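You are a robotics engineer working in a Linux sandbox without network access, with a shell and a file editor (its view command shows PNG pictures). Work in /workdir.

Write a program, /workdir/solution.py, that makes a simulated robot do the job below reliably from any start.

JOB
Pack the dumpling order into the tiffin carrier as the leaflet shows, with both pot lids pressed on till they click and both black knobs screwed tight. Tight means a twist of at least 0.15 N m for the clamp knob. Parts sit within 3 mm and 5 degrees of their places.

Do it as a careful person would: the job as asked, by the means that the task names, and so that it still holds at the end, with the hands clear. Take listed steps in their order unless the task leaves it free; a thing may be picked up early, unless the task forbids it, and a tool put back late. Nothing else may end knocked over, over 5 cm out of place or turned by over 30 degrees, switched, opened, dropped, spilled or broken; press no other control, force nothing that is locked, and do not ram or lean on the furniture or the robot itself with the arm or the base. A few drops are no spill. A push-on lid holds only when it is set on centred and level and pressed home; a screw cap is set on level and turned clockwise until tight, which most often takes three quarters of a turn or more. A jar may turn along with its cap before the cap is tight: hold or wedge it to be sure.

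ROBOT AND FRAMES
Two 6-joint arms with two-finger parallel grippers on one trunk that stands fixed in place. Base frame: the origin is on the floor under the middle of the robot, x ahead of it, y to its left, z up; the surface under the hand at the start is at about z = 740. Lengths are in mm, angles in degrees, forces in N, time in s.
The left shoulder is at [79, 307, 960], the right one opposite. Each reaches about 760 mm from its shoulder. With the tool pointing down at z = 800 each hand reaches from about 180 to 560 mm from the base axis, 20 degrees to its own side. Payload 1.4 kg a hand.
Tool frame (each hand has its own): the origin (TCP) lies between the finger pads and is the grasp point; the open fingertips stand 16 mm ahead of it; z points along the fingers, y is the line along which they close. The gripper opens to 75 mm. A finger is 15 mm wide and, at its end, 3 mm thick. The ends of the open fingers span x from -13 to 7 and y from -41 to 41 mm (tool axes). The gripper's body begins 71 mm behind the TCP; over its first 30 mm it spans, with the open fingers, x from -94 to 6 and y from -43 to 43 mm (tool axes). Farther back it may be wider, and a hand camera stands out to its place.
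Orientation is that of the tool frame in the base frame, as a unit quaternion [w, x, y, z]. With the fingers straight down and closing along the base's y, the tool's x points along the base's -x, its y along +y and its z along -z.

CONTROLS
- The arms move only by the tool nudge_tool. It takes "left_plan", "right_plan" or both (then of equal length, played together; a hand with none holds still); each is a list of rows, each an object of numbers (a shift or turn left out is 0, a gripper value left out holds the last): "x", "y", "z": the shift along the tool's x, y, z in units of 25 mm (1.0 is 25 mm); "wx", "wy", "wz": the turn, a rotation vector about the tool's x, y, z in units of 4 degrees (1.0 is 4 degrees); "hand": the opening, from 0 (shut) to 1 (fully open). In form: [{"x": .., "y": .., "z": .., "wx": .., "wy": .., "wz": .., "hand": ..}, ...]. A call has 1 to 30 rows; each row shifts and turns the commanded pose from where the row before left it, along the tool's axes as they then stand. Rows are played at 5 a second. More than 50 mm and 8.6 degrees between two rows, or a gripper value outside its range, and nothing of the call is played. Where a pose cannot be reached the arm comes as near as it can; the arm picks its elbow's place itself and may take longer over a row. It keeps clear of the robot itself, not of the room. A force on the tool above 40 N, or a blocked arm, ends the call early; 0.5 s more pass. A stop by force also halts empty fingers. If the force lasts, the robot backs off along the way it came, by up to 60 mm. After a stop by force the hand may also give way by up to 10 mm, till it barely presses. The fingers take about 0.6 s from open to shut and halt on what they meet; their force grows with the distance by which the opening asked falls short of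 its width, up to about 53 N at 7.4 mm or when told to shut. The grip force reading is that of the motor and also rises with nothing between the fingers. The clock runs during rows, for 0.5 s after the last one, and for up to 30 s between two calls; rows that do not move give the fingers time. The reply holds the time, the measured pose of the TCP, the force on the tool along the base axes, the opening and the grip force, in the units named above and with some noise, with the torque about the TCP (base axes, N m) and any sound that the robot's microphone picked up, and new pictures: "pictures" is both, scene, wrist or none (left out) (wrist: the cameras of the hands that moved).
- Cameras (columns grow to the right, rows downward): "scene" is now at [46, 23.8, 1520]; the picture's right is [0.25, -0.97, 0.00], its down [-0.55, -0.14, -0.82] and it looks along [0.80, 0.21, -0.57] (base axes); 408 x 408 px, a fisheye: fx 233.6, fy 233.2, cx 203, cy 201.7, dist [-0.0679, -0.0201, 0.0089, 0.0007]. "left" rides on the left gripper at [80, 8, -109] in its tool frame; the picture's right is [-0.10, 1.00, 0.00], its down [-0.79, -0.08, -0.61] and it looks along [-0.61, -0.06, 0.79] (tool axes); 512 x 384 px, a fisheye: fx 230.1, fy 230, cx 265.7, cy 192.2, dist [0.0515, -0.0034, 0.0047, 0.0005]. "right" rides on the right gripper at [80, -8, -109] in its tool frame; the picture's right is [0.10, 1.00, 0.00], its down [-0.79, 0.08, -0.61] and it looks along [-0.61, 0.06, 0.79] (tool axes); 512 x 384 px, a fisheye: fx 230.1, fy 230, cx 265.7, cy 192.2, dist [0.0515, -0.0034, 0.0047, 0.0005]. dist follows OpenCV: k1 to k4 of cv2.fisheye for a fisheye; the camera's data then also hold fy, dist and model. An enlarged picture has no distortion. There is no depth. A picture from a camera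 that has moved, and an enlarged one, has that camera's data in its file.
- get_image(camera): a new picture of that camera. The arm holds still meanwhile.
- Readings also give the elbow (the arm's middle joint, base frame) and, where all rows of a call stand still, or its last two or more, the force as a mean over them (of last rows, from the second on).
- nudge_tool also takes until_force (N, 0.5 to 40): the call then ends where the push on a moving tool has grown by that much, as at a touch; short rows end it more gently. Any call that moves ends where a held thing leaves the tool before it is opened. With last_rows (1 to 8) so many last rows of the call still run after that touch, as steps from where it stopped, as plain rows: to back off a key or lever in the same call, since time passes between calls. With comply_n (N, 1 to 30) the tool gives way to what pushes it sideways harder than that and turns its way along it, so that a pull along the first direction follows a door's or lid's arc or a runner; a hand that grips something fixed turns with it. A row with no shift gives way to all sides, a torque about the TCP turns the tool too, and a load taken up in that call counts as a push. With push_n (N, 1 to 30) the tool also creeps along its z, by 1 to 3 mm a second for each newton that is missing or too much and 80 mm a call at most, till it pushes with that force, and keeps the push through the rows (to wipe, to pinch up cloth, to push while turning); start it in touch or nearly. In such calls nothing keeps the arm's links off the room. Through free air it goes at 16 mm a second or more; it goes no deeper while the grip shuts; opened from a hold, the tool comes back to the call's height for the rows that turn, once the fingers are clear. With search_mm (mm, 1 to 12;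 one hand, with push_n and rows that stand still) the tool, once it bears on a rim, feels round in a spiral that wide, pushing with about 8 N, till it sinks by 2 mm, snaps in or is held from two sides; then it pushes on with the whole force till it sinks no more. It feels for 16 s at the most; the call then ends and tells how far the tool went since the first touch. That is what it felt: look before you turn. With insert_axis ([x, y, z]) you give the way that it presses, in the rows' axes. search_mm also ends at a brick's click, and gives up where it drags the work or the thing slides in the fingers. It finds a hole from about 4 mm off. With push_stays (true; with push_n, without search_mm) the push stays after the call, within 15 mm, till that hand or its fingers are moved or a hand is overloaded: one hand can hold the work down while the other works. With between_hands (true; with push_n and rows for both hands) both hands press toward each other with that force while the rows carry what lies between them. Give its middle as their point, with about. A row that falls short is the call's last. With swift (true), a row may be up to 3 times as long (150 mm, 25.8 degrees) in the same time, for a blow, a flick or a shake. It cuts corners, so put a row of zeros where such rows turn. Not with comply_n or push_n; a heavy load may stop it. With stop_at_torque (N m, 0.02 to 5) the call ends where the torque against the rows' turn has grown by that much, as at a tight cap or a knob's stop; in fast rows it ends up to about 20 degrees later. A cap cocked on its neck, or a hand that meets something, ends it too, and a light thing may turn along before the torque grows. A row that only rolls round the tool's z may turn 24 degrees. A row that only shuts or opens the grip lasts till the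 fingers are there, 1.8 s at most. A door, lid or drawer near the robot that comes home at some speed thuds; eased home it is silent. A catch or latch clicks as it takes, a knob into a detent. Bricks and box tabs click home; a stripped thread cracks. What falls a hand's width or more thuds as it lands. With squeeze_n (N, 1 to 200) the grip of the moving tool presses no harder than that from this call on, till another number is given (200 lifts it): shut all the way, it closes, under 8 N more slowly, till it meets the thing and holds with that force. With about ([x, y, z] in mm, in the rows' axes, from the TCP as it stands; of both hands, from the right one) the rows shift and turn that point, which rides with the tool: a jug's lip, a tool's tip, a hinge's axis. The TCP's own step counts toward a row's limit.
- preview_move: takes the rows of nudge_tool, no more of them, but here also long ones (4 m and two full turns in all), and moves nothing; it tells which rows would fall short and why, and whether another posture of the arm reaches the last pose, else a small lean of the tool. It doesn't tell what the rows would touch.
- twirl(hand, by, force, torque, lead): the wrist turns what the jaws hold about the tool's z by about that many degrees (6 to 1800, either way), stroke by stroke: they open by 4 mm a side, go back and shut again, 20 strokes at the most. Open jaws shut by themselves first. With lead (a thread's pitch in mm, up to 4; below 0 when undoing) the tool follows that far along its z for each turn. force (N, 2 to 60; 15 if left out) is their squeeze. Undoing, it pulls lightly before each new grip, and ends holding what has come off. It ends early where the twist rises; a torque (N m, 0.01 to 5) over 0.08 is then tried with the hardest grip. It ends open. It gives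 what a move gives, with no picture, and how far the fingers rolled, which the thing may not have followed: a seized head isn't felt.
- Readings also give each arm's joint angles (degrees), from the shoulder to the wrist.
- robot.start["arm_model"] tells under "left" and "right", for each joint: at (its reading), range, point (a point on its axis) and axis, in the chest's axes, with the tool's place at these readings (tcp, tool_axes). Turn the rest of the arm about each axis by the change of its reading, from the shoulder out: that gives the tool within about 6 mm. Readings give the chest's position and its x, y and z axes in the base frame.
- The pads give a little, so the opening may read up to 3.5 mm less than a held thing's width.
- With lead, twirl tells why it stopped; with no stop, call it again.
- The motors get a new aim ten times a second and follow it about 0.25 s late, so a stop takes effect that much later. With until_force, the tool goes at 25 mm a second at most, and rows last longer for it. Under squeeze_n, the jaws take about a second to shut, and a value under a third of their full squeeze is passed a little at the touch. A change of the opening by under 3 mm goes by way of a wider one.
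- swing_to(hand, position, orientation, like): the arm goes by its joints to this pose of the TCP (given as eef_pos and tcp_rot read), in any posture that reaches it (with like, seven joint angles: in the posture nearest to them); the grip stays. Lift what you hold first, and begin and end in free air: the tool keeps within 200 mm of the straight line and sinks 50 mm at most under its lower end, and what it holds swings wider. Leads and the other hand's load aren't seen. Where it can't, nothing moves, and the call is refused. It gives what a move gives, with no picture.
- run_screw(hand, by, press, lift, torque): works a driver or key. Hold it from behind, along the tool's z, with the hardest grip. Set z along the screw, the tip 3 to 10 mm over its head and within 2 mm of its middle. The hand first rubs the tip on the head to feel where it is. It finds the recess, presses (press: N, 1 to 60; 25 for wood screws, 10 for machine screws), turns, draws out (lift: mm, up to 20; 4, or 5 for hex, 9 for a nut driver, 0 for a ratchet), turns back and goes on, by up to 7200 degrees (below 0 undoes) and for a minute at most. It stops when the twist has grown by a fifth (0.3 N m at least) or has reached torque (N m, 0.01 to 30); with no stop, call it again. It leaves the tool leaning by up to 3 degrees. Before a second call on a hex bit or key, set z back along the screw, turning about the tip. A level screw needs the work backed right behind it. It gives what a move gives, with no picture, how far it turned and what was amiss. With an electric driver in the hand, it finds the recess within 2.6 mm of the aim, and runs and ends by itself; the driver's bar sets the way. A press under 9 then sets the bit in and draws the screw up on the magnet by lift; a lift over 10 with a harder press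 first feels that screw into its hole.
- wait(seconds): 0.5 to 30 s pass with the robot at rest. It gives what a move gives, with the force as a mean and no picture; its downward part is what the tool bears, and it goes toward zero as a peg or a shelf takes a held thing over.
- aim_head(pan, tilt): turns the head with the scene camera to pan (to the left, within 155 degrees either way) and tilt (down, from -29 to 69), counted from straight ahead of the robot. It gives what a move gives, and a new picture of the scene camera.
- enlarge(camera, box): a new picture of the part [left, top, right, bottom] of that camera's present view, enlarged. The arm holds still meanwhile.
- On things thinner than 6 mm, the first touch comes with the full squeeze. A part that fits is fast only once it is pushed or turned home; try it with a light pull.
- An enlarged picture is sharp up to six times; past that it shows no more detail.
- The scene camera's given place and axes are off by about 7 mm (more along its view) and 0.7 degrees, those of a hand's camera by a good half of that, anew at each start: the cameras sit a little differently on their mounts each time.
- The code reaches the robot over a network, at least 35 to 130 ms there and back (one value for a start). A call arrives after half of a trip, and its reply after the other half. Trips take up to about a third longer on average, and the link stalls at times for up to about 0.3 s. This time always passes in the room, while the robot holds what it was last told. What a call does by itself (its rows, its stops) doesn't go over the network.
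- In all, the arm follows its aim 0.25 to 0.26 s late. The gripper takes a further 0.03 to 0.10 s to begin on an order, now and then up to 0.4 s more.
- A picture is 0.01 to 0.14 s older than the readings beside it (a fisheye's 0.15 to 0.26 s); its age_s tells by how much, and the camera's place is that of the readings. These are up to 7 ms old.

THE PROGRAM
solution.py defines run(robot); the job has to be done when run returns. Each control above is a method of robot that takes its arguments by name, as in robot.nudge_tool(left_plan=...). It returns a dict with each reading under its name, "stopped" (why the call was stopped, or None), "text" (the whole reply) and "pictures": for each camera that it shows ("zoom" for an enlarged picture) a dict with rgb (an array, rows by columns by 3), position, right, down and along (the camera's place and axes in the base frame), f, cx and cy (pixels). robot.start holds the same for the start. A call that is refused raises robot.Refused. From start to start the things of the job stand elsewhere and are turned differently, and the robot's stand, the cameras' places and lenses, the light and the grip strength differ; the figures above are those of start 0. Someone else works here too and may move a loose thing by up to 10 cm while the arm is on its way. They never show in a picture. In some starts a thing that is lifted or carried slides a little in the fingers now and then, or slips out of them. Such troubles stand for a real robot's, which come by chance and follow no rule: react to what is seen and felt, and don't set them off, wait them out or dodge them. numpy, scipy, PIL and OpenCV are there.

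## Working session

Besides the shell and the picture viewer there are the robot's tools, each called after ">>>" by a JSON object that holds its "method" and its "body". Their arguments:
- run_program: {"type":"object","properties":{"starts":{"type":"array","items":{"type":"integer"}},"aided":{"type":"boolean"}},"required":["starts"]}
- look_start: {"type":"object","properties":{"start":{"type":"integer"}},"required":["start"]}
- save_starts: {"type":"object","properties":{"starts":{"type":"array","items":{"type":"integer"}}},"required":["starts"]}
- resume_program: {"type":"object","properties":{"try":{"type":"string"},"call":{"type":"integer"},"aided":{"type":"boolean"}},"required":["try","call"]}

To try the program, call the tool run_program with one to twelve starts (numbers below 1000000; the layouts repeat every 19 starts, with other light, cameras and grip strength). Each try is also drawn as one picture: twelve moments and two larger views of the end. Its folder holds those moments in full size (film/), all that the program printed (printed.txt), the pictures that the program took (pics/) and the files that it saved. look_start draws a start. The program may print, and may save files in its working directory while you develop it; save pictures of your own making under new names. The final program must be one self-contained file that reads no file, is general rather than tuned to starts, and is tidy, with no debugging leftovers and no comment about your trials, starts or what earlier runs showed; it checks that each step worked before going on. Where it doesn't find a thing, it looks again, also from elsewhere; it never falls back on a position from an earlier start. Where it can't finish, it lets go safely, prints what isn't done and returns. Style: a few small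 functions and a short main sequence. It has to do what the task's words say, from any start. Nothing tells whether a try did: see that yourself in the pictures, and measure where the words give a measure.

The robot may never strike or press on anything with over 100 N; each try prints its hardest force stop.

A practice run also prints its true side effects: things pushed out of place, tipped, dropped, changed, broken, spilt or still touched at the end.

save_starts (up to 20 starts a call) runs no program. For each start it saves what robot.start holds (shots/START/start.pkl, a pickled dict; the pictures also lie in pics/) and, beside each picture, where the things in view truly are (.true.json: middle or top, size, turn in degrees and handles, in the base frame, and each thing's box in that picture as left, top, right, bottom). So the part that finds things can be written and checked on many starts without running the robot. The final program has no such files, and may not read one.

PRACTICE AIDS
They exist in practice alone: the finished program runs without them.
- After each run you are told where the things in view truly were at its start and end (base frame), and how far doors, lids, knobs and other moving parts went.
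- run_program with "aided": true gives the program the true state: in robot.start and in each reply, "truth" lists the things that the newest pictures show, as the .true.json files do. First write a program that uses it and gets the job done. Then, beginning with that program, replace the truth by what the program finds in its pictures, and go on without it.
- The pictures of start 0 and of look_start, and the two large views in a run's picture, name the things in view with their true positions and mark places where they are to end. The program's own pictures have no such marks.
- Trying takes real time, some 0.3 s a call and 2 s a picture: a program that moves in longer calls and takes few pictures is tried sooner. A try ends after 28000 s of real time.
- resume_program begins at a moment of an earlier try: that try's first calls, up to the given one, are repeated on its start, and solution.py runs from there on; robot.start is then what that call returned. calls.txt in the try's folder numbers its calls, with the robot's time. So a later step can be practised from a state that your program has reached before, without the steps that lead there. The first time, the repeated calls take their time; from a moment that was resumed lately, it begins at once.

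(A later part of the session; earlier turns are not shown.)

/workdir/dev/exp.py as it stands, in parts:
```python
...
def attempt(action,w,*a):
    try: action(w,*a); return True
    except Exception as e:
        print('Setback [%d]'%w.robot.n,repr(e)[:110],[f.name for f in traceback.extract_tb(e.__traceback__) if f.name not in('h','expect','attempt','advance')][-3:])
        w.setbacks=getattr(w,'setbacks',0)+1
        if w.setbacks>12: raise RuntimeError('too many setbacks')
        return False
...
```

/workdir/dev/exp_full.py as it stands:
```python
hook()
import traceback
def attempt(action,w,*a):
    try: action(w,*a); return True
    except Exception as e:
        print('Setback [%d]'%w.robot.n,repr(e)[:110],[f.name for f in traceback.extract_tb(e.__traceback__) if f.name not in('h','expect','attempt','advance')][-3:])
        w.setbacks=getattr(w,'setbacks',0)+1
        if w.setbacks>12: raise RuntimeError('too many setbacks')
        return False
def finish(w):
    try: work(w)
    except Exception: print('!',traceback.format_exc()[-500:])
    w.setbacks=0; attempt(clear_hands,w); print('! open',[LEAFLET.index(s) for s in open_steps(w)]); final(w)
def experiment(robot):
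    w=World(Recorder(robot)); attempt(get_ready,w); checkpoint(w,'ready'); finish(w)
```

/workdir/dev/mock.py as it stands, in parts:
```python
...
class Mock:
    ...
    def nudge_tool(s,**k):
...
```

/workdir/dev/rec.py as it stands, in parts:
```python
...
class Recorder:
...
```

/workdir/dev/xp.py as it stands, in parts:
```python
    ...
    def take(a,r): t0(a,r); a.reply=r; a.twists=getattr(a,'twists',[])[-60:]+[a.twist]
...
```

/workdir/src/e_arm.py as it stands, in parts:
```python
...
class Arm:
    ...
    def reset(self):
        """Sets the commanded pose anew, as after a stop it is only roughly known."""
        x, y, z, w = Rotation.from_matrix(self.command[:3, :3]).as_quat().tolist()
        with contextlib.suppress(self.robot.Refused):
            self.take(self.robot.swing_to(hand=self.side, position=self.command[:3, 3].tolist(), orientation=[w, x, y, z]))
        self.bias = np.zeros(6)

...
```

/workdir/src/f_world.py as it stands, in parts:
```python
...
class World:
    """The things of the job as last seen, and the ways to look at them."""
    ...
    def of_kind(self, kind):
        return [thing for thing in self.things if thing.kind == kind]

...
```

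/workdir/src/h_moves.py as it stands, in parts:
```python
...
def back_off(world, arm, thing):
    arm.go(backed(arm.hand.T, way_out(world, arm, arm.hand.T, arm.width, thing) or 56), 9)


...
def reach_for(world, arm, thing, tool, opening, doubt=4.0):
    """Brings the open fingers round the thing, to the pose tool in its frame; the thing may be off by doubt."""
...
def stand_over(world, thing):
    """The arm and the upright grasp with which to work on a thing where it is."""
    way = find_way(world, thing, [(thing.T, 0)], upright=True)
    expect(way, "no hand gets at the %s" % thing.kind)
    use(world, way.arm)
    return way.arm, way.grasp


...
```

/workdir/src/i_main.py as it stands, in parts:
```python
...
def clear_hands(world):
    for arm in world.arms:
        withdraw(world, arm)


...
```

>>> {"method": "run_program", "body": {"starts": [126,124,118,121], "aided": true}}

```text
start 126: the program ran to its end; ended at 371 s after 234 calls; force stops 0; side effects: tiffin parcel2 broken; picture: runs/035_start126/film.png
truly, at the start (base frame, mm): carrier frame middle [578.0, 19.0, 815.0], turned -83.0 degrees; parcel tin middle [691.0, 314.0, 758.0], turned 141.0 degrees; steamed leaf parcel middle [508.0, 487.0, 748.0], turned -123.0 degrees; steamed leaf parcel middle [395.0, 336.0, 748.0], turned -18.0 degrees; steamed leaf parcel middle [399.0, 265.0, 748.0], turned 161.0 degrees; parcel tin middle [528.0, -245.0, 758.0], turned -87.0 degrees; steamed leaf parcel middle [410.0, 191.0, 748.0], turned -15.0 degrees; steamed leaf parcel middle [369.0, 92.0, 748.0], turned -88.0 degrees; steamed leaf parcel middle [355.0, -217.0, 748.0], turned 78.0 degrees; sauce tin middle [518.0, 280.0, 758.0], turned -92.0 degrees; sauce pot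 middle [376.0, -7.0, 751.0], turned -130.0 degrees; sauce pot middle [477.0, 77.0, 751.0], turned -24.0 degrees; chilli dish middle [403.0, -319.0, 750.0], turned 174.0 degrees; tin cover middle [638.0, -220.0, 747.0], turned -88.0 degrees; carrying handle middle [669.0, 60.0, 762.0], turned -84.0 degrees; sauce pot lid middle [464.0, -439.0, 745.0], turned 80.0 degrees
truly, at the end (base frame, mm): carrier frame middle [578.0, 19.0, 815.0], turned -83.0 degrees; parcel tin middle [691.0, 314.0, 758.0], turned 141.0 degrees; steamed leaf parcel middle [508.0, 487.0, 748.0], turned -123.0 degrees; steamed leaf parcel middle [395.0, 336.0, 748.0], turned -18.0 degrees; steamed leaf parcel middle [400.0, 265.0, 748.0], turned 161.0 degrees; parcel tin middle [528.0, -245.0, 758.0], turned -87.0 degrees; steamed leaf parcel middle [410.0, 191.0, 748.0], turned -15.0 degrees; steamed leaf parcel middle [369.0, 92.0, 748.0], turned -88.0 degrees; steamed leaf parcel middle [355.0, -217.0, 748.0], turned 78.0 degrees; sauce tin middle [518.0, 280.0, 758.0], turned -92.0 degrees; sauce pot middle [376.0, -7.0, 751.0], turned -130.0 degrees; sauce pot middle [477.0, 77.0, 751.0], turned -24.0 degrees; chilli dish middle [403.0, -319.0, 750.0], turned 174.0 degrees; tin cover middle [638.0, -220.0, 747.0], turned -88.0 degrees; carrying handle middle [669.0, 60.0, 762.0], turned -84.0 degrees; sauce pot lid middle [464.0, -439.0, 745.0], turned 80.0 degrees
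! 1 39 26.0/1.2>26.0/0.6 23.0/3.9>23.0/3.5 26.0/1.0>26.0/1.1 26.3/0.8>26.3/0.4 25.5/1.6>25.5/1.4 24.9/2.1>24.9/2.0 23.5/2.7>23.5/3.9 25.8/1.3>25.8/1.0 25.1/1.4>25.1/2.0
! 1.5 39 22.8/4.3>23.0/4.2 23.4/2.7>23.5/3.6 23.2/3.7>23.2/3.7 23.1/4.4>23.1/3.9 24.6/2.4>24.5/2.8 23.2/3.4>23.2/3.9 24.6/2.0>24.8/2.2 23.4/2.8>23.4/3.6 24.9/2.0>24.9/1.9
! 2 39 22.7/4.0>22.8/5.1 22.7/4.1>22.7/4.6 23.4/3.5>23.4/3.9 24.1/3.1>24.1/3.0 24.6/1.8>24.6/1.7 23.2/3.7>23.2/3.9 22.0/6.7>22.0/6.1 23.0/4.3>23.0/4.1 24.5/2.5>24.5/2.5
! 3 39 22.5/4.6>22.5/4.8 24.2/2.8>24.2/2.3 24.6/2.1>24.6/2.0 21.6/7.1>21.6/6.2 24.1/1.7>24.1/1.9 22.1/4.4>22.3/4.9 19.5/8.9>16.9/6.8 16.5/7.8>16.2/7.0 16.0/7.9>15.5/6.6
! 1 31 17.9/1.5>17.9/1.5 18.2/1.6>18.2/1.7 18.3/1.6>18.3/1.7 18.6/0.8>18.6/1.0 18.8/0.9>18.8/0.7 16.1/4.9>16.1/5.3 16.0/14.7>15.4/5.5 16.8/2.3>16.8/2.8 17.2/1.7>17.2/1.9
! 2 31 15.3/6.7>15.3/6.5 16.8/2.2>16.8/2.2 15.7/4.7>15.7/4.9 15.5/4.7>15.7/5.4 15.5/4.2>15.7/5.3 15.5/4.9>15.7/5.0 15.5/4.9>15.7/4.8 16.9/2.7>16.9/2.1 17.4/1.8>17.4/1.7
! 3 31 15.4/5.5>15.4/5.1 16.8/2.5>16.8/2.7 16.5/2.7>16.5/3.3 15.5/4.8>15.5/5.8 16.5/3.0>16.5/2.6 15.5/5.6>15.5/5.1 15.5/5.1>15.5/5.8 16.9/2.1>16.9/2.2 16.7/3.3>16.7/3.1

start 124: the program ran to its end; ended at 365 s after 234 calls; force stops 0; side effects: tiffin parcel5 broken; picture: runs/035_start124/film.png
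truly, at the start (base frame, mm): carrier frame middle [624.0, 63.0, 815.0], turned -101.0 degrees; parcel tin middle [731.0, 417.0, 758.0], turned -91.0 degrees; steamed leaf parcel middle [460.0, 433.0, 748.0], turned -114.0 degrees; steamed leaf parcel middle [568.0, 528.0, 748.0], turned -86.0 degrees; steamed leaf parcel middle [480.0, 334.0, 748.0], turned 0.0 degrees; parcel tin middle [568.0, -170.0, 758.0], turned -91.0 degrees; steamed leaf parcel middle [454.0, 127.0, 748.0], turned 5.0 degrees; steamed leaf parcel middle [471.0, 55.0, 748.0], turned 85.0 degrees; steamed leaf parcel middle [435.0, -181.0, 748.0], turned -147.0 degrees; sauce tin middle [579.0, 320.0, 758.0], turned -86.0 degrees; sauce pot middle [482.0, 185.0, 751.0], turned -107.0 degrees; sauce pot middle [421.0, -371.0, 751.0], turned -178.0 degrees; chilli dish middle [413.0, -265.0, 750.0], turned 89.0 degrees; tin cover middle [683.0, -214.0, 747.0], turned -88.0 degrees; carrying handle middle [722.0, 137.0, 762.0], turned -95.0 degrees; sauce pot lid middle [437.0, -55.0, 745.0], turned 96.0 degrees
truly, at the end (base frame, mm): carrier frame middle [624.0, 63.0, 815.0], turned -101.0 degrees; parcel tin middle [731.0, 417.0, 758.0], turned -91.0 degrees; steamed leaf parcel middle [460.0, 433.0, 748.0], turned -114.0 degrees; steamed leaf parcel middle [568.0, 528.0, 748.0], turned -86.0 degrees; steamed leaf parcel middle [480.0, 334.0, 748.0], turned 0.0 degrees; parcel tin middle [568.0, -170.0, 758.0], turned -91.0 degrees; steamed leaf parcel middle [454.0, 127.0, 748.0], turned 5.0 degrees; steamed leaf parcel middle [471.0, 55.0, 748.0], turned 85.0 degrees; steamed leaf parcel middle [434.0, -179.0, 748.0], turned -147.0 degrees; sauce tin middle [579.0, 320.0, 758.0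], turned -86.0 degrees; sauce pot middle [482.0, 185.0, 751.0], turned -107.0 degrees; sauce pot middle [421.0, -371.0, 751.0], turned -178.0 degrees; chilli dish middle [413.0, -265.0, 750.0], turned 89.0 degrees; tin cover middle [683.0, -214.0, 747.0], turned -88.0 degrees; carrying handle middle [722.0, 137.0, 762.0], turned -95.0 degrees; sauce pot lid middle [437.0, -55.0, 745.0], turned 96.0 degrees
! 1 39 26.2/1.2>26.2/0.7 24.5/2.1>24.5/2.5 23.3/3.3>23.3/3.8 23.3/4.1>23.3/4.3 23.3/3.5>23.3/3.7 24.0/11.7>22.6/4.9 25.0/2.3>25.0/2.1 23.5/3.2>23.8/3.1 25.0/1.6>25.0/1.9
! 1.5 39 22.8/3.7>23.0/3.9 23.0/4.3>22.8/4.7 25.2/1.6>25.2/1.6 23.0/3.3>23.0/4.4 23.3/3.6>23.3/3.8 24.7/2.0>24.7/1.6 23.5/2.1>23.5/3.0 25.9/0.7>25.9/1.2 25.2/1.0>25.2/1.9
! 2 39 22.8/5.1>22.6/4.4 23.3/2.9>23.5/3.4 23.3/3.4>23.3/3.9 24.7/1.9>24.7/1.9 23.5/3.1>23.5/3.3 22.8/4.0>22.8/4.3 23.5/3.0>23.5/2.8 22.8/4.6>22.8/4.8 25.2/2.3>25.2/1.7
! 3 39 24.0/2.8>24.0/2.3 22.8/3.9>22.8/4.9 23.8/2.9>24.0/3.1 22.1/5.0>22.3/5.9 24.0/1.9>24.0/2.7 22.3/5.2>22.3/5.7 22.1/5.6>22.1/6.7 24.0/2.1>24.2/2.6 21.8/7.0>21.8/6.5
! 1 31 22.8/3.9>23.0/4.6 25.2/1.7>25.2/1.7 21.1/8.1>21.1/5.2 24.5/1.1>24.5/1.3 24.7/1.0>24.7/0.7 24.7/1.4>24.7/0.3 25.0/0.9>25.0/0.2 22.6/13.3>18.0/2.2 19.4/4.1>19.7/4.3
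! 2 31 21.1/1.9>21.1/1.9 21.1/2.3>21.1/1.6 19.2/5.8>19.2/5.4 21.1/2.3>21.1/2.1 19.2/4.7>19.2/5.3 20.6/1.9>20.9/2.7 19.0/4.8>19.2/5.9 20.6/2.0>20.6/2.2 19.7/3.4>19.7/4.4
! 3 31 21.1/2.2>21.1/1.6 19.2/4.4>19.2/5.0 18.7/5.8>18.7/6.8 20.4/2.7>20.4/2.5 20.6/2.6>20.6/2.7 19.0/5.2>19.0/5.2 19.2/4.9>19.2/5.1 20.9/2.0>20.9/2.3 20.6/2.3>20.6/2.7

start 118: the program ran to its end; ended at 378 s after 232 calls; force stops 0; side effects: tiffin parcel2 broken; picture: runs/035_start118/film.png
truly, at the start (base frame, mm): carrier frame middle [618.0, -18.0, 815.0], turned -86.0 degrees; parcel tin middle [695.0, 242.0, 758.0], turned -90.0 degrees; steamed leaf parcel middle [465.0, 292.0, 748.0], turned 120.0 degrees; steamed leaf parcel middle [549.0, 412.0, 748.0], turned -161.0 degrees; steamed leaf parcel middle [442.0, 207.0, 748.0], turned -21.0 degrees; parcel tin middle [547.0, -256.0, 758.0], turned -90.0 degrees; steamed leaf parcel middle [446.0, -85.0, 748.0], turned -88.0 degrees; steamed leaf parcel middle [469.0, 131.0, 748.0], turned 18.0 degrees; steamed leaf parcel middle [514.0, 71.0, 748.0], turned 11.0 degrees; sauce tin middle [576.0, 215.0, 758.0], turned -94.0 degrees; sauce pot middle [436.0, -192.0, 751.0], turned 11.0 degrees; sauce pot middle [520.0, -84.0, 751.0], turned -173.0 degrees; chilli dish middle [469.0, -508.0, 750.0], turned 60.0 degrees; tin cover middle [728.0, -301.0, 747.0], turned -75.0 degrees; carrying handle middle [709.0, 11.0, 762.0], turned -95.0 degrees; sauce pot lid middle [546.0, -469.0, 745.0], turned 148.0 degrees
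truly, at the end (base frame, mm): carrier frame middle [618.0, -18.0, 815.0], turned -86.0 degrees; parcel tin middle [695.0, 242.0, 758.0], turned -90.0 degrees; steamed leaf parcel middle [465.0, 292.0, 748.0], turned 120.0 degrees; steamed leaf parcel middle [549.0, 412.0, 748.0], turned -161.0 degrees; steamed leaf parcel middle [441.0, 204.0, 748.0], turned -21.0 degrees; parcel tin middle [547.0, -256.0, 758.0], turned -90.0 degrees; steamed leaf parcel middle [446.0, -85.0, 748.0], turned -88.0 degrees; steamed leaf parcel middle [469.0, 131.0, 748.0], turned 18.0 degrees; steamed leaf parcel middle [514.0, 71.0, 748.0], turned 11.0 degrees; sauce tin middle [576.0, 215.0, 758.0], turned -94.0 degrees; sauce pot middle [436.0, -192.0, 751.0], turned 11.0 degrees; sauce pot middle [520.0, -84.0, 751.0], turned -173.0 degrees; chilli dish middle [469.0, -508.0, 750.0], turned 60.0 degrees; tin cover middle [728.0, -301.0, 747.0], turned -75.0 degrees; carrying handle middle [709.0, 11.0, 762.0], turned -95.0 degrees; sauce pot lid middle [546.0, -469.0, 745.0], turned 148.0 degrees
! 1 39 26.2/0.4>26.2/0.9 26.2/0.5>26.2/0.4 26.5/0.9>26.5/0.8 22.5/4.9>22.5/5.0 22.0/5.6>19.2/6.5 22.2/1.5>22.2/1.9 21.8/1.6>21.8/1.9 20.2/3.9>20.2/4.1 21.8/2.3>21.8/2.1
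! 1.5 39 19.2/6.2>18.0/5.1 20.5/1.8>20.5/2.2 20.8/1.5>20.8/1.5 21.0/1.3>21.0/1.0 17.5/7.8>18.0/5.2 17.8/4.6>17.0/5.4 18.8/2.3>18.8/2.6 20.0/1.5>20.0/0.8 18.0/4.2>18.0/4.2
! 2 39 17.2/5.7>17.2/5.9 17.5/5.6>17.5/5.1 17.5/4.8>17.5/4.7 17.5/4.1>17.5/4.4 17.8/4.0>17.8/4.7 17.8/4.3>17.8/3.9 17.8/4.0>17.8/4.9 17.8/3.7>17.8/4.8 19.0/2.0>19.0/2.3
! 3 39 17.5/4.4>17.5/5.5 17.2/5.3>17.2/5.8 19.0/1.8>19.0/2.2 19.0/1.9>19.0/2.0 18.5/3.0>18.5/3.1 19.2/1.7>19.2/1.7 19.0/2.5>19.0/2.6 18.8/2.3>18.8/2.1 17.2/6.2>17.2/6.1
! 1 31 17.8/4.4>17.8/4.4 19.8/1.4>19.8/1.1 19.2/1.8>19.2/2.3 17.2/3.1>17.8/4.7 19.2/2.2>19.2/1.9 19.5/1.2>19.5/1.9 19.8/1.4>19.8/1.0 19.2/1.6>19.2/2.3 20.8/0.8>20.8/0.3
! 2 31 17.8/4.5>17.8/4.8 17.8/3.9>17.8/4.3 19.2/2.1>19.2/2.2 18.8/2.7>19.0/2.4 19.2/2.0>19.2/2.1 19.5/1.4>19.5/1.9 19.0/1.8>19.0/1.9 19.5/1.7>19.5/1.9 17.8/4.3>17.8/4.8
! 3 31 19.0/1.9>19.0/2.0 18.5/2.3>18.5/2.9 19.0/2.2>19.0/2.1 16.8/7.0>17.0/6.0 16.2/4.7>17.0/5.6 16.2/9.2>17.0/6.3 16.0/4.6>16.5/6.6 17.0/5.0>17.0/5.3 16.5/6.3>16.5/7.1

start 121: the program ran to its end; ended at 350 s after 232 calls; force stops 0; side effects: none; picture: runs/035_start121/film.png
truly, at the start (base frame, mm): carrier frame middle [574.0, 64.0, 815.0], turned -92.0 degrees; parcel tin middle [636.0, 317.0, 758.0], turned -91.0 degrees; steamed leaf parcel middle [439.0, 509.0, 748.0], turned 24.0 degrees; steamed leaf parcel middle [369.0, 487.0, 748.0], turned 84.0 degrees; steamed leaf parcel middle [405.0, 384.0, 748.0], turned 10.0 degrees; parcel tin middle [526.0, -165.0, 758.0], turned -89.0 degrees; steamed leaf parcel middle [411.0, 302.0, 748.0], turned 5.0 degrees; steamed leaf parcel middle [369.0, 50.0, 748.0], turned 98.0 degrees; steamed leaf parcel middle [455.0, 125.0, 748.0], turned 151.0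 degrees; sauce tin middle [515.0, 325.0, 758.0], turned -90.0 degrees; sauce pot middle [379.0, -176.0, 751.0], turned -47.0 degrees; sauce pot middle [399.0, -32.0, 751.0], turned 27.0 degrees; chilli dish middle [485.0, -15.0, 750.0], turned -149.0 degrees; tin cover middle [638.0, -170.0, 747.0], turned -88.0 degrees; carrying handle middle [667.0, 79.0, 762.0], turned -90.0 degrees; sauce pot lid middle [387.0, -106.0, 745.0], turned 91.0 degrees
truly, at the end (base frame, mm): carrier frame middle [574.0, 64.0, 815.0], turned -92.0 degrees; parcel tin middle [636.0, 317.0, 758.0], turned -91.0 degrees; steamed leaf parcel middle [439.0, 509.0, 748.0], turned 24.0 degrees; steamed leaf parcel middle [369.0, 487.0, 748.0], turned 84.0 degrees; steamed leaf parcel middle [405.0, 384.0, 748.0], turned 10.0 degrees; parcel tin middle [526.0, -165.0, 758.0], turned -89.0 degrees; steamed leaf parcel middle [412.0, 303.0, 748.0], turned 5.0 degrees; steamed leaf parcel middle [369.0, 50.0, 748.0], turned 98.0 degrees; steamed leaf parcel middle [455.0, 125.0, 748.0], turned 151.0 degrees; sauce tin middle [515.0, 325.0, 758.0], turned -90.0 degrees; sauce pot middle [379.0, -176.0, 751.0], turned -47.0 degrees; sauce pot middle [399.0, -32.0, 751.0], turned 27.0 degrees; chilli dish middle [485.0, -15.0, 750.0], turned -149.0 degrees; tin cover middle [638.0, -170.0, 747.0], turned -88.0 degrees; carrying handle middle [667.0, 79.0, 762.0], turned -90.0 degrees; sauce pot lid middle [387.0, -106.0, 745.0], turned 91.0 degrees
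! 1 39 26.4/0.9>26.4/1.2 26.4/1.2>26.4/0.3 26.4/0.7>26.4/0.7 23.2/3.6>23.6/3.7 26.7/0.4>26.7/0.4 22.9/4.7>22.9/5.2 26.4/0.3>26.4/1.5 23.9/2.7>23.9/2.9 23.6/2.8>23.9/3.9
! 1.5 39 26.0/1.1>26.0/1.4 25.4/3.9>24.8/1.8 23.6/3.2>23.6/3.5 23.6/3.6>23.6/4.1 25.1/1.8>25.1/2.0 25.4/1.7>25.4/1.7 23.6/3.2>23.6/3.5 25.1/1.5>25.1/2.1 23.6/3.4>23.9/3.9
! 2 39 23.6/3.3>23.6/3.6 25.1/1.9>25.1/1.6 22.9/4.4>23.2/4.8 23.6/2.6>23.9/3.5 25.1/1.7>25.1/2.1 24.8/1.4>24.8/2.0 23.6/2.9>23.6/4.2 22.9/5.6>22.9/5.2 22.9/4.6>22.9/4.6
! 3 39 22.9/4.2>22.9/5.0 22.9/4.4>22.9/4.6 24.5/2.4>24.5/2.6 22.3/6.7>22.3/5.8 22.3/6.3>22.3/6.7 24.8/1.9>24.8/2.4 22.3/6.0>22.3/6.6 22.0/6.0>22.0/6.7 24.5/1.7>24.8/2.3
! 1 31 22.9/5.1>22.9/5.2 23.6/2.8>23.6/3.9 25.1/1.9>25.1/2.2 21.4/8.7>21.4/5.3 24.8/0.7>24.8/1.1 24.8/1.2>24.8/0.9 22.0/3.8>22.0/3.5 25.1/0.3>25.1/1.1 23.6/1.9>23.6/2.1
! 2 31 23.9/2.2>23.9/1.8 24.2/1.7>24.2/1.8 21.4/5.3>21.4/5.1 21.4/4.2>21.7/4.3 21.7/4.4>21.7/4.6 21.7/4.1>21.7/4.7 21.7/4.5>21.7/4.2 21.7/3.9>21.7/4.7 23.2/2.6>23.2/1.7
! 3 31 21.4/4.5>21.7/4.8 21.7/5.0>21.7/5.0 21.7/4.6>21.7/4.7 21.7/4.5>21.7/5.0 23.2/2.6>23.2/2.3 21.4/4.7>21.7/4.9 21.7/3.7>21.7/4.8 22.9/2.4>22.9/3.2 20.8/6.5>20.8/6.9
```

```bash
cd /workdir/dev; (head -n -2 exp_full.py; cat <<'E'
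def experiment(robot):
    w=World(Recorder(robot)); attempt(get_ready,w); f=open('trials.txt','w'); n=0; t00=time.time()
    for t in sorted(w.of_kind('parcel'),key=lambda t:np.hypot(t.at[0]-420,abs(t.at[1])-250)):
        if n>=240 or time.time()-t00>800: break
        try: arm,grasp=stand_over(w,t); reach_for(w,arm,t,grasp.pick,39)
        except Setback: continue
        def do(rows,**k):
            t0=w.robot.t; r=w.robot.nudge_tool(**{arm.side+'_plan':rows},**k); arm.take(r); return [round(w.robot.t-t0,1),arm.width,r[arm.side+'_gripper_force'],int(bool(r['stopped']))]
        z=[]
        while n<240 and time.time()-t00<800:
            o,sq=((0,2),(0,3),(21,2.5),(19,2.5))[n%4]; n+=1
            a=do([{'hand':o/75},{}],squeeze_n=sq); b=do([{}]*10); z.append(b[1]+b[2]/1.6)
            f.write(' '.join(map(str,[o,sq,*a,*b,len(z)]))+'\n'); f.flush()
            do([{'hand':(38+n%7*.3)/75}],squeeze_n=200)
            if len(z)>6 and np.median(z[-3:])<np.median(z[:3])-1.2 or z[-1]<23.5 and b[2]>1: break
        arm.reset(); back_off(w,arm,t)
    print('! trials',n); clear_hands(w)
E
) > exp.py
```

```text
(no output)
```

>>> {"method": "run_program", "body": {"starts": [126,124,118,121], "aided": true}}

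```text
start 126: the program ran to its end; ended at 661 s after 367 calls; force stops 0; side effects: tiffin parcel4 broken; picture: runs/036_start126/film.png
truly, at the start (base frame, mm): carrier frame middle [578.0, 19.0, 815.0], turned -83.0 degrees; parcel tin middle [691.0, 314.0, 758.0], turned 141.0 degrees; steamed leaf parcel middle [508.0, 487.0, 748.0], turned -123.0 degrees; steamed leaf parcel middle [395.0, 336.0, 748.0], turned -18.0 degrees; steamed leaf parcel middle [399.0, 265.0, 748.0], turned 161.0 degrees; parcel tin middle [528.0, -245.0, 758.0], turned -87.0 degrees; steamed leaf parcel middle [410.0, 191.0, 748.0], turned -15.0 degrees; steamed leaf parcel middle [369.0, 92.0, 748.0], turned -88.0 degrees; steamed leaf parcel middle [355.0, -217.0, 748.0], turned 78.0 degrees; sauce tin middle [518.0, 280.0, 758.0], turned -92.0 degrees; sauce pot middle [376.0, -7.0, 751.0], turned -130.0 degrees; sauce pot middle [477.0, 77.0, 751.0], turned -24.0 degrees; chilli dish middle [403.0, -319.0, 750.0], turned 174.0 degrees; tin cover middle [638.0, -220.0, 747.0], turned -88.0 degrees; carrying handle middle [669.0, 60.0, 762.0], turned -84.0 degrees; sauce pot lid middle [464.0, -439.0, 745.0], turned 80.0 degrees
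truly, at the end (base frame, mm): carrier frame middle [578.0, 19.0, 815.0], turned -83.0 degrees; parcel tin middle [691.0, 314.0, 758.0], turned 141.0 degrees; steamed leaf parcel middle [508.0, 487.0, 748.0], turned -123.0 degrees; steamed leaf parcel middle [395.0, 336.0, 748.0], turned -17.0 degrees; steamed leaf parcel middle [398.0, 265.0, 748.0], turned 161.0 degrees; parcel tin middle [528.0, -245.0, 758.0], turned -87.0 degrees; steamed leaf parcel middle [410.0, 189.0, 748.0], turned -15.0 degrees; steamed leaf parcel middle [367.0, 92.0, 748.0], turned -88.0 degrees; steamed leaf parcel middle [379.0, -152.0, 748.0], turned 77.0 degrees; sauce tin middle [518.0, 280.0, 758.0], turned -92.0 degrees; sauce pot middle [376.0, -7.0, 751.0], turned -130.0 degrees; sauce pot middle [477.0, 77.0, 751.0], turned -24.0 degrees; chilli dish middle [403.0, -319.0, 750.0], turned 174.0 degrees; tin cover middle [638.0, -220.0, 747.0], turned -88.0 degrees; carrying handle middle [669.0, 60.0, 762.0], turned -84.0 degrees; sauce pot lid middle [464.0, -439.0, 745.0], turned 80.0 degrees
! trials 98

start 124: the program ran to its end; ended at 785 s after 436 calls; force stops 0; side effects: tiffin parcel5 broken; picture: runs/036_start124/film.png
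truly, at the start (base frame, mm): carrier frame middle [624.0, 63.0, 815.0], turned -101.0 degrees; parcel tin middle [731.0, 417.0, 758.0], turned -91.0 degrees; steamed leaf parcel middle [460.0, 433.0, 748.0], turned -114.0 degrees; steamed leaf parcel middle [568.0, 528.0, 748.0], turned -86.0 degrees; steamed leaf parcel middle [480.0, 334.0, 748.0], turned 0.0 degrees; parcel tin middle [568.0, -170.0, 758.0], turned -91.0 degrees; steamed leaf parcel middle [454.0, 127.0, 748.0], turned 5.0 degrees; steamed leaf parcel middle [471.0, 55.0, 748.0], turned 85.0 degrees; steamed leaf parcel middle [435.0, -181.0, 748.0], turned -147.0 degrees; sauce tin middle [579.0, 320.0, 758.0], turned -86.0 degrees; sauce pot middle [482.0, 185.0, 751.0], turned -107.0 degrees; sauce pot middle [421.0, -371.0, 751.0], turned -178.0 degrees; chilli dish middle [413.0, -265.0, 750.0], turned 89.0 degrees; tin cover middle [683.0, -214.0, 747.0], turned -88.0 degrees; carrying handle middle [722.0, 137.0, 762.0], turned -95.0 degrees; sauce pot lid middle [437.0, -55.0, 745.0], turned 96.0 degrees
truly, at the end (base frame, mm): carrier frame middle [624.0, 63.0, 815.0], turned -101.0 degrees; parcel tin middle [731.0, 417.0, 758.0], turned -91.0 degrees; steamed leaf parcel middle [460.0, 433.0, 748.0], turned -114.0 degrees; steamed leaf parcel middle [568.0, 528.0, 748.0], turned -86.0 degrees; steamed leaf parcel middle [482.0, 336.0, 748.0], turned -1.0 degrees; parcel tin middle [568.0, -170.0, 758.0], turned -91.0 degrees; steamed leaf parcel middle [454.0, 127.0, 748.0], turned 5.0 degrees; steamed leaf parcel middle [471.0, 55.0, 748.0], turned 85.0 degrees; steamed leaf parcel middle [435.0, -179.0, 748.0], turned -148.0 degrees; sauce tin middle [593.0, 389.0, 758.0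], turned -86.0 degrees; sauce pot middle [482.0, 185.0, 751.0], turned -107.0 degrees; sauce pot middle [421.0, -371.0, 751.0], turned -178.0 degrees; chilli dish middle [413.0, -265.0, 750.0], turned 89.0 degrees; tin cover middle [683.0, -214.0, 747.0], turned -88.0 degrees; carrying handle middle [722.0, 137.0, 762.0], turned -95.0 degrees; sauce pot lid middle [437.0, -55.0, 745.0], turned 96.0 degrees
! trials 127

start 118: the program ran to its end; ended at 780 s after 434 calls; force stops 0; side effects: none; picture: runs/036_start118/film.png
truly, at the start (base frame, mm): carrier frame middle [618.0, -18.0, 815.0], turned -86.0 degrees; parcel tin middle [695.0, 242.0, 758.0], turned -90.0 degrees; steamed leaf parcel middle [465.0, 292.0, 748.0], turned 120.0 degrees; steamed leaf parcel middle [549.0, 412.0, 748.0], turned -161.0 degrees; steamed leaf parcel middle [442.0, 207.0, 748.0], turned -21.0 degrees; parcel tin middle [547.0, -256.0, 758.0], turned -90.0 degrees; steamed leaf parcel middle [446.0, -85.0, 748.0], turned -88.0 degrees; steamed leaf parcel middle [469.0, 131.0, 748.0], turned 18.0 degrees; steamed leaf parcel middle [514.0, 71.0, 748.0], turned 11.0 degrees; sauce tin middle [576.0, 215.0, 758.0], turned -94.0 degrees; sauce pot middle [436.0, -192.0, 751.0], turned 11.0 degrees; sauce pot middle [520.0, -84.0, 751.0], turned -173.0 degrees; chilli dish middle [469.0, -508.0, 750.0], turned 60.0 degrees; tin cover middle [728.0, -301.0, 747.0], turned -75.0 degrees; carrying handle middle [709.0, 11.0, 762.0], turned -95.0 degrees; sauce pot lid middle [546.0, -469.0, 745.0], turned 148.0 degrees
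truly, at the end (base frame, mm): carrier frame middle [618.0, -18.0, 815.0], turned -86.0 degrees; parcel tin middle [695.0, 242.0, 758.0], turned -90.0 degrees; steamed leaf parcel middle [463.0, 291.0, 748.0], turned 120.0 degrees; steamed leaf parcel middle [549.0, 412.0, 748.0], turned -161.0 degrees; steamed leaf parcel middle [440.0, 204.0, 748.0], turned -21.0 degrees; parcel tin middle [547.0, -256.0, 758.0], turned -90.0 degrees; steamed leaf parcel middle [446.0, -85.0, 748.0], turned -88.0 degrees; steamed leaf parcel middle [472.0, 132.0, 748.0], turned 18.0 degrees; steamed leaf parcel middle [514.0, 71.0, 748.0], turned 11.0 degrees; sauce tin middle [576.0, 215.0, 758.0], turned -94.0 degrees; sauce pot middle [436.0, -192.0, 751.0], turned 11.0 degrees; sauce pot middle [520.0, -84.0, 751.0], turned -173.0 degrees; chilli dish middle [469.0, -508.0, 750.0], turned 60.0 degrees; tin cover middle [728.0, -301.0, 747.0], turned -75.0 degrees; carrying handle middle [709.0, 11.0, 762.0], turned -95.0 degrees; sauce pot lid middle [546.0, -469.0, 745.0], turned 148.0 degrees
! trials 125

start 121: the program ran to its end; ended at 776 s after 439 calls; force stops 0; side effects: none; picture: runs/036_start121/film.png
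truly, at the start (base frame, mm): carrier frame middle [574.0, 64.0, 815.0], turned -92.0 degrees; parcel tin middle [636.0, 317.0, 758.0], turned -91.0 degrees; steamed leaf parcel middle [439.0, 509.0, 748.0], turned 24.0 degrees; steamed leaf parcel middle [369.0, 487.0, 748.0], turned 84.0 degrees; steamed leaf parcel middle [405.0, 384.0, 748.0], turned 10.0 degrees; parcel tin middle [526.0, -165.0, 758.0], turned -89.0 degrees; steamed leaf parcel middle [411.0, 302.0, 748.0], turned 5.0 degrees; steamed leaf parcel middle [369.0, 50.0, 748.0], turned 98.0 degrees; steamed leaf parcel middle [455.0, 125.0, 748.0], turned 151.0 degrees; sauce tin middle [515.0, 325.0, 758.0], turned -90.0 degrees; sauce pot middle [379.0, -176.0, 751.0], turned -47.0 degrees; sauce pot middle [399.0, -32.0, 751.0], turned 27.0 degrees; chilli dish middle [485.0, -15.0, 750.0], turned -149.0 degrees; tin cover middle [638.0, -170.0, 747.0], turned -88.0 degrees; carrying handle middle [667.0, 79.0, 762.0], turned -90.0 degrees; sauce pot lid middle [387.0, -106.0, 745.0], turned 91.0 degrees
truly, at the end (base frame, mm): carrier frame middle [574.0, 64.0, 815.0], turned -92.0 degrees; parcel tin middle [636.0, 317.0, 758.0], turned -91.0 degrees; steamed leaf parcel middle [439.0, 509.0, 748.0], turned 24.0 degrees; steamed leaf parcel middle [369.0, 487.0, 748.0], turned 84.0 degrees; steamed leaf parcel middle [405.0, 384.0, 748.0], turned 10.0 degrees; parcel tin middle [526.0, -165.0, 758.0], turned -89.0 degrees; steamed leaf parcel middle [412.0, 304.0, 748.0], turned 5.0 degrees; steamed leaf parcel middle [369.0, 50.0, 748.0], turned 98.0 degrees; steamed leaf parcel middle [455.0, 125.0, 748.0], turned 151.0 degrees; sauce tin middle [515.0, 325.0, 758.0], turned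 -90.0 degrees; sauce pot middle [379.0, -176.0, 751.0], turned -47.0 degrees; sauce pot middle [399.0, -32.0, 751.0], turned 27.0 degrees; chilli dish middle [485.0, -15.0, 750.0], turned -149.0 degrees; tin cover middle [638.0, -170.0, 747.0], turned -88.0 degrees; carrying handle middle [667.0, 79.0, 762.0], turned -90.0 degrees; sauce pot lid middle [387.0, -106.0, 745.0], turned 91.0 degrees
! trials 132
```

```bash
cd /workdir/dev; cat > j5.py <<'E'
import numpy as np,glob,sys
D=[np.loadtxt(f) for f in sorted(glob.glob('/workdir/runs/%s*/trials.txt'%sys.argv[1]))]
R=[]
for d in D:
    z=d[:,7]+d[:,8]/1.6
    for i in range(len(d)):
        k=int(d[i,10]); before=np.median(z[max(i-k+1,i-5):i]) if k>1 else np.median(z[d[:,10]<3]); R.append([*d[i],before-z[i]])
R=np.array(R)
for key in sorted(set(map(tuple,R[:,:2]))):
    r=R[(R[:,:2]==key).all(1)]
    print(key,len(r),'dt',np.percentile(r[:,2],[50,95,100]),'F',np.percentile(r[:,8],[0,5,25,50,75,95,100]).round(1),'stops',r[:,5].sum(),r[:,9].sum(),'dents>1.2',np.sort(r[r[:,11]>1.2,11]).round(1))
    for x in r[(r[:,11]>1.5)|(r[:,4]>7.5)|(r[:,8]<1)][:8]: print('     ',x[2:].round(1))
E
python3 j5.py 036
```

```text
(np.float64(0.0), np.float64(2.0)) 122 dt [1.8   2.295 2.7  ] F [1.1 1.4 2.  3.4 4.5 5.  5.8] stops 0.0 0.0 dents>1.2 [1.3 1.8]
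      [ 1.7 22.   3.4  0.   2.6 22.   3.4  0.  37.   1.8]
      [ 2.2 24.  13.9  0.   2.6 22.1  5.6  0.  69.   0. ]
(np.float64(0.0), np.float64(3.0)) 121 dt [1.8 2.2 2.7] F [1.4 2.1 2.5 4.1 5.3 6.6 7.2] stops 0.0 0.0 dents>1.2 [1.2 3.7]
      [ 2.5 21.1  7.9  0.   2.5 21.1  7.2  0.  34.  -0.4]
      [ 2.6 21.3  8.3  0.   3.1 17.8  7.1  0.   1.   3.7]
(np.float64(19.0), np.float64(2.5)) 119 dt [1.8 2.4 3.1] F [1.3 1.6 2.4 4.4 4.9 6.1 7.2] stops 0.0 0.0 dents>1.2 [1.7 2.5]
      [ 2.3 22.5  9.3  0.   2.5 21.   5.1  0.  36.   1.7]
      [ 2.5 21.5  8.5  0.   2.6 21.   5.6  0.  47.   0.9]
      [ 3.1 21.8  6.7  0.   2.6 19.7  5.2  0.   4.   2.5]
      [ 2.50e+00  2.14e+01  7.60e+00  0.00e+00  2.60e+00  2.16e+01  6.50e+00
  0.00e+00  1.20e+02 -1.00e-01]
(np.float64(21.0), np.float64(2.5)) 120 dt [1.8 2.4 3.2] F [1.4 1.8 2.4 3.8 4.8 5.8 7.3] stops 2.0 0.0 dents>1.2 []
```

```bash
cd /workdir/runs; for r in 036*; do awk -v r=$r '$1==21 && ($6==1 || $4<21.9 || $3>2.3 || ($4-$8)^2>0.2) {print r,$0}' $r/trials.txt; done | cut -c5-; echo; awk '{print}' 036_start124/trials.txt | awk '{printf "%s/%s:%.1f ", $1,$11,$8+$9/1.6}' | fold -w 200; grep -n "grip(" ../src/*.py
```

```text
start121 21 2.5 3.0 24.8 2.3 0 2.5 24.8 2.6 0 27
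start124 21 2.5 2.8 24.5 1.8 0 2.6 24.7 1.4 0 119
start126 21 2.5 2.2 21.6 7.2 0 2.6 21.6 7.3 0 15
start126 21 2.5 3.2 21.4 6.9 0 2.6 21.3 7.1 0 27
start126 21 2.5 1.7 21.8 4.2 0 2.5 21.8 4.4 0 51
start126 21 2.5 2.3 21.8 6.3 0 2.5 21.8 6.4 0 11
start126 21 2.5 2.3 21.4 7.0 0 2.5 21.4 7.1 0 19
start126 21 2.5 2.4 21.1 7.1 0 2.5 21.1 7.2 0 23
start126 21 2.5 2.4 24.4 1.7 0 2.5 24.4 1.4 0 31
start126 21 2.5 2.4 21.1 5.6 1 2.6 21.1 5.7 0 6
start126 21 2.5 2.4 24.4 0.1 1 2.6 22.0 3.2 0 10

0/1:25.7 0/2:25.4 21/3:25.5 19/4:22.9 0/1:25.7 0/2:26.0 21/3:26.3 19/4:26.3 0/5:25.9 0/6:25.6 21/7:26.3 19/8:25.9 0/9:25.8 0/10:26.0 21/11:25.9 19/12:26.0 0/13:25.6 0/14:26.1 21/15:26.3 19/16:26.2 0/1
7:25.7 0/18:26.4 21/19:25.7 19/20:25.8 0/21:25.9 0/22:25.8 21/23:26.0 19/24:26.0 0/25:26.3 0/26:25.8 21/27:26.6 19/28:26.1 0/29:25.4 0/30:25.7 21/31:26.4 19/32:26.1 0/33:26.2 0/34:25.9 21/35:25.7 19/3
6:25.8 0/37:25.8 0/38:26.0 21/39:26.1 19/40:26.2 0/41:25.9 0/42:25.9 21/43:25.6 19/44:25.8 0/45:26.5 0/46:26.2 21/47:25.7 19/48:25.8 0/49:25.8 0/50:26.1 21/51:26.1 19/52:25.6 0/53:25.7 0/54:25.8 21/55
:26.2 19/56:26.4 0/57:26.6 0/58:25.6 21/59:26.1 19/60:26.3 0/61:26.2 0/62:26.2 21/63:25.7 19/64:25.5 0/65:25.6 0/66:25.8 21/67:26.0 19/68:25.6 0/69:25.6 0/70:25.6 21/71:25.3 19/72:25.2 0/73:25.6 0/74:
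25.3 21/75:25.4 19/76:25.7 0/77:26.0 0/78:25.1 21/79:25.5 19/80:25.0 0/81:25.2 0/82:25.1 21/83:25.6 19/84:25.4 0/85:26.1 0/86:25.1 21/87:25.2 19/88:25.7 0/89:25.4 0/90:25.9 21/91:24.9 19/92:25.6 0/93:
25.3 0/94:25.4 21/95:25.1 19/96:25.4 0/97:25.8 0/98:25.7 21/99:25.4 19/100:25.6 0/101:25.6 0/102:25.4 21/103:25.4 19/104:25.6 0/105:25.8 0/106:25.4 21/107:24.7 19/108:25.7 0/109:25.5 0/110:25.2 21/111
:25.8 19/112:25.4 0/113:25.3 0/114:25.5 21/115:25.6 19/116:25.8 0/117:25.2 0/118:25.2 21/119:25.6 19/120:25.7 0/121:25.4 0/122:25.5 21/123:25.4 ../src/e_arm.py:192:    def grip(self, opening, force=200):
../src/h_moves.py:66:    arm.grip(0, force)
../src/h_moves.py:143:        if arm.grip(release_width(thing)) > release_width(thing) - 2:
../src/h_moves.py:145:        arm.grip(0, GRIPS.get(thing.kind, TIN_GRIP)[0])
../src/h_moves.py:185:        arm.grip(0, GRIPS[thing.kind][0])
../src/h_moves.py:189:    arm.grip(width)
../src/h_moves.py:291:    arm.grip(0)
../src/h_moves.py:302:    arm.grip(KNOB_OPENING)
../src/h_moves.py:394:        arm.grip(0)
../src/h_moves.py:403:        arm.grip(30)
../src/i_main.py:87:        arm.grip(0, GRIPS.get(thing.kind, TIN_GRIP)[0])
../src/i_main.py:94:        arm.grip(min(arm.width + 8, 75))
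```

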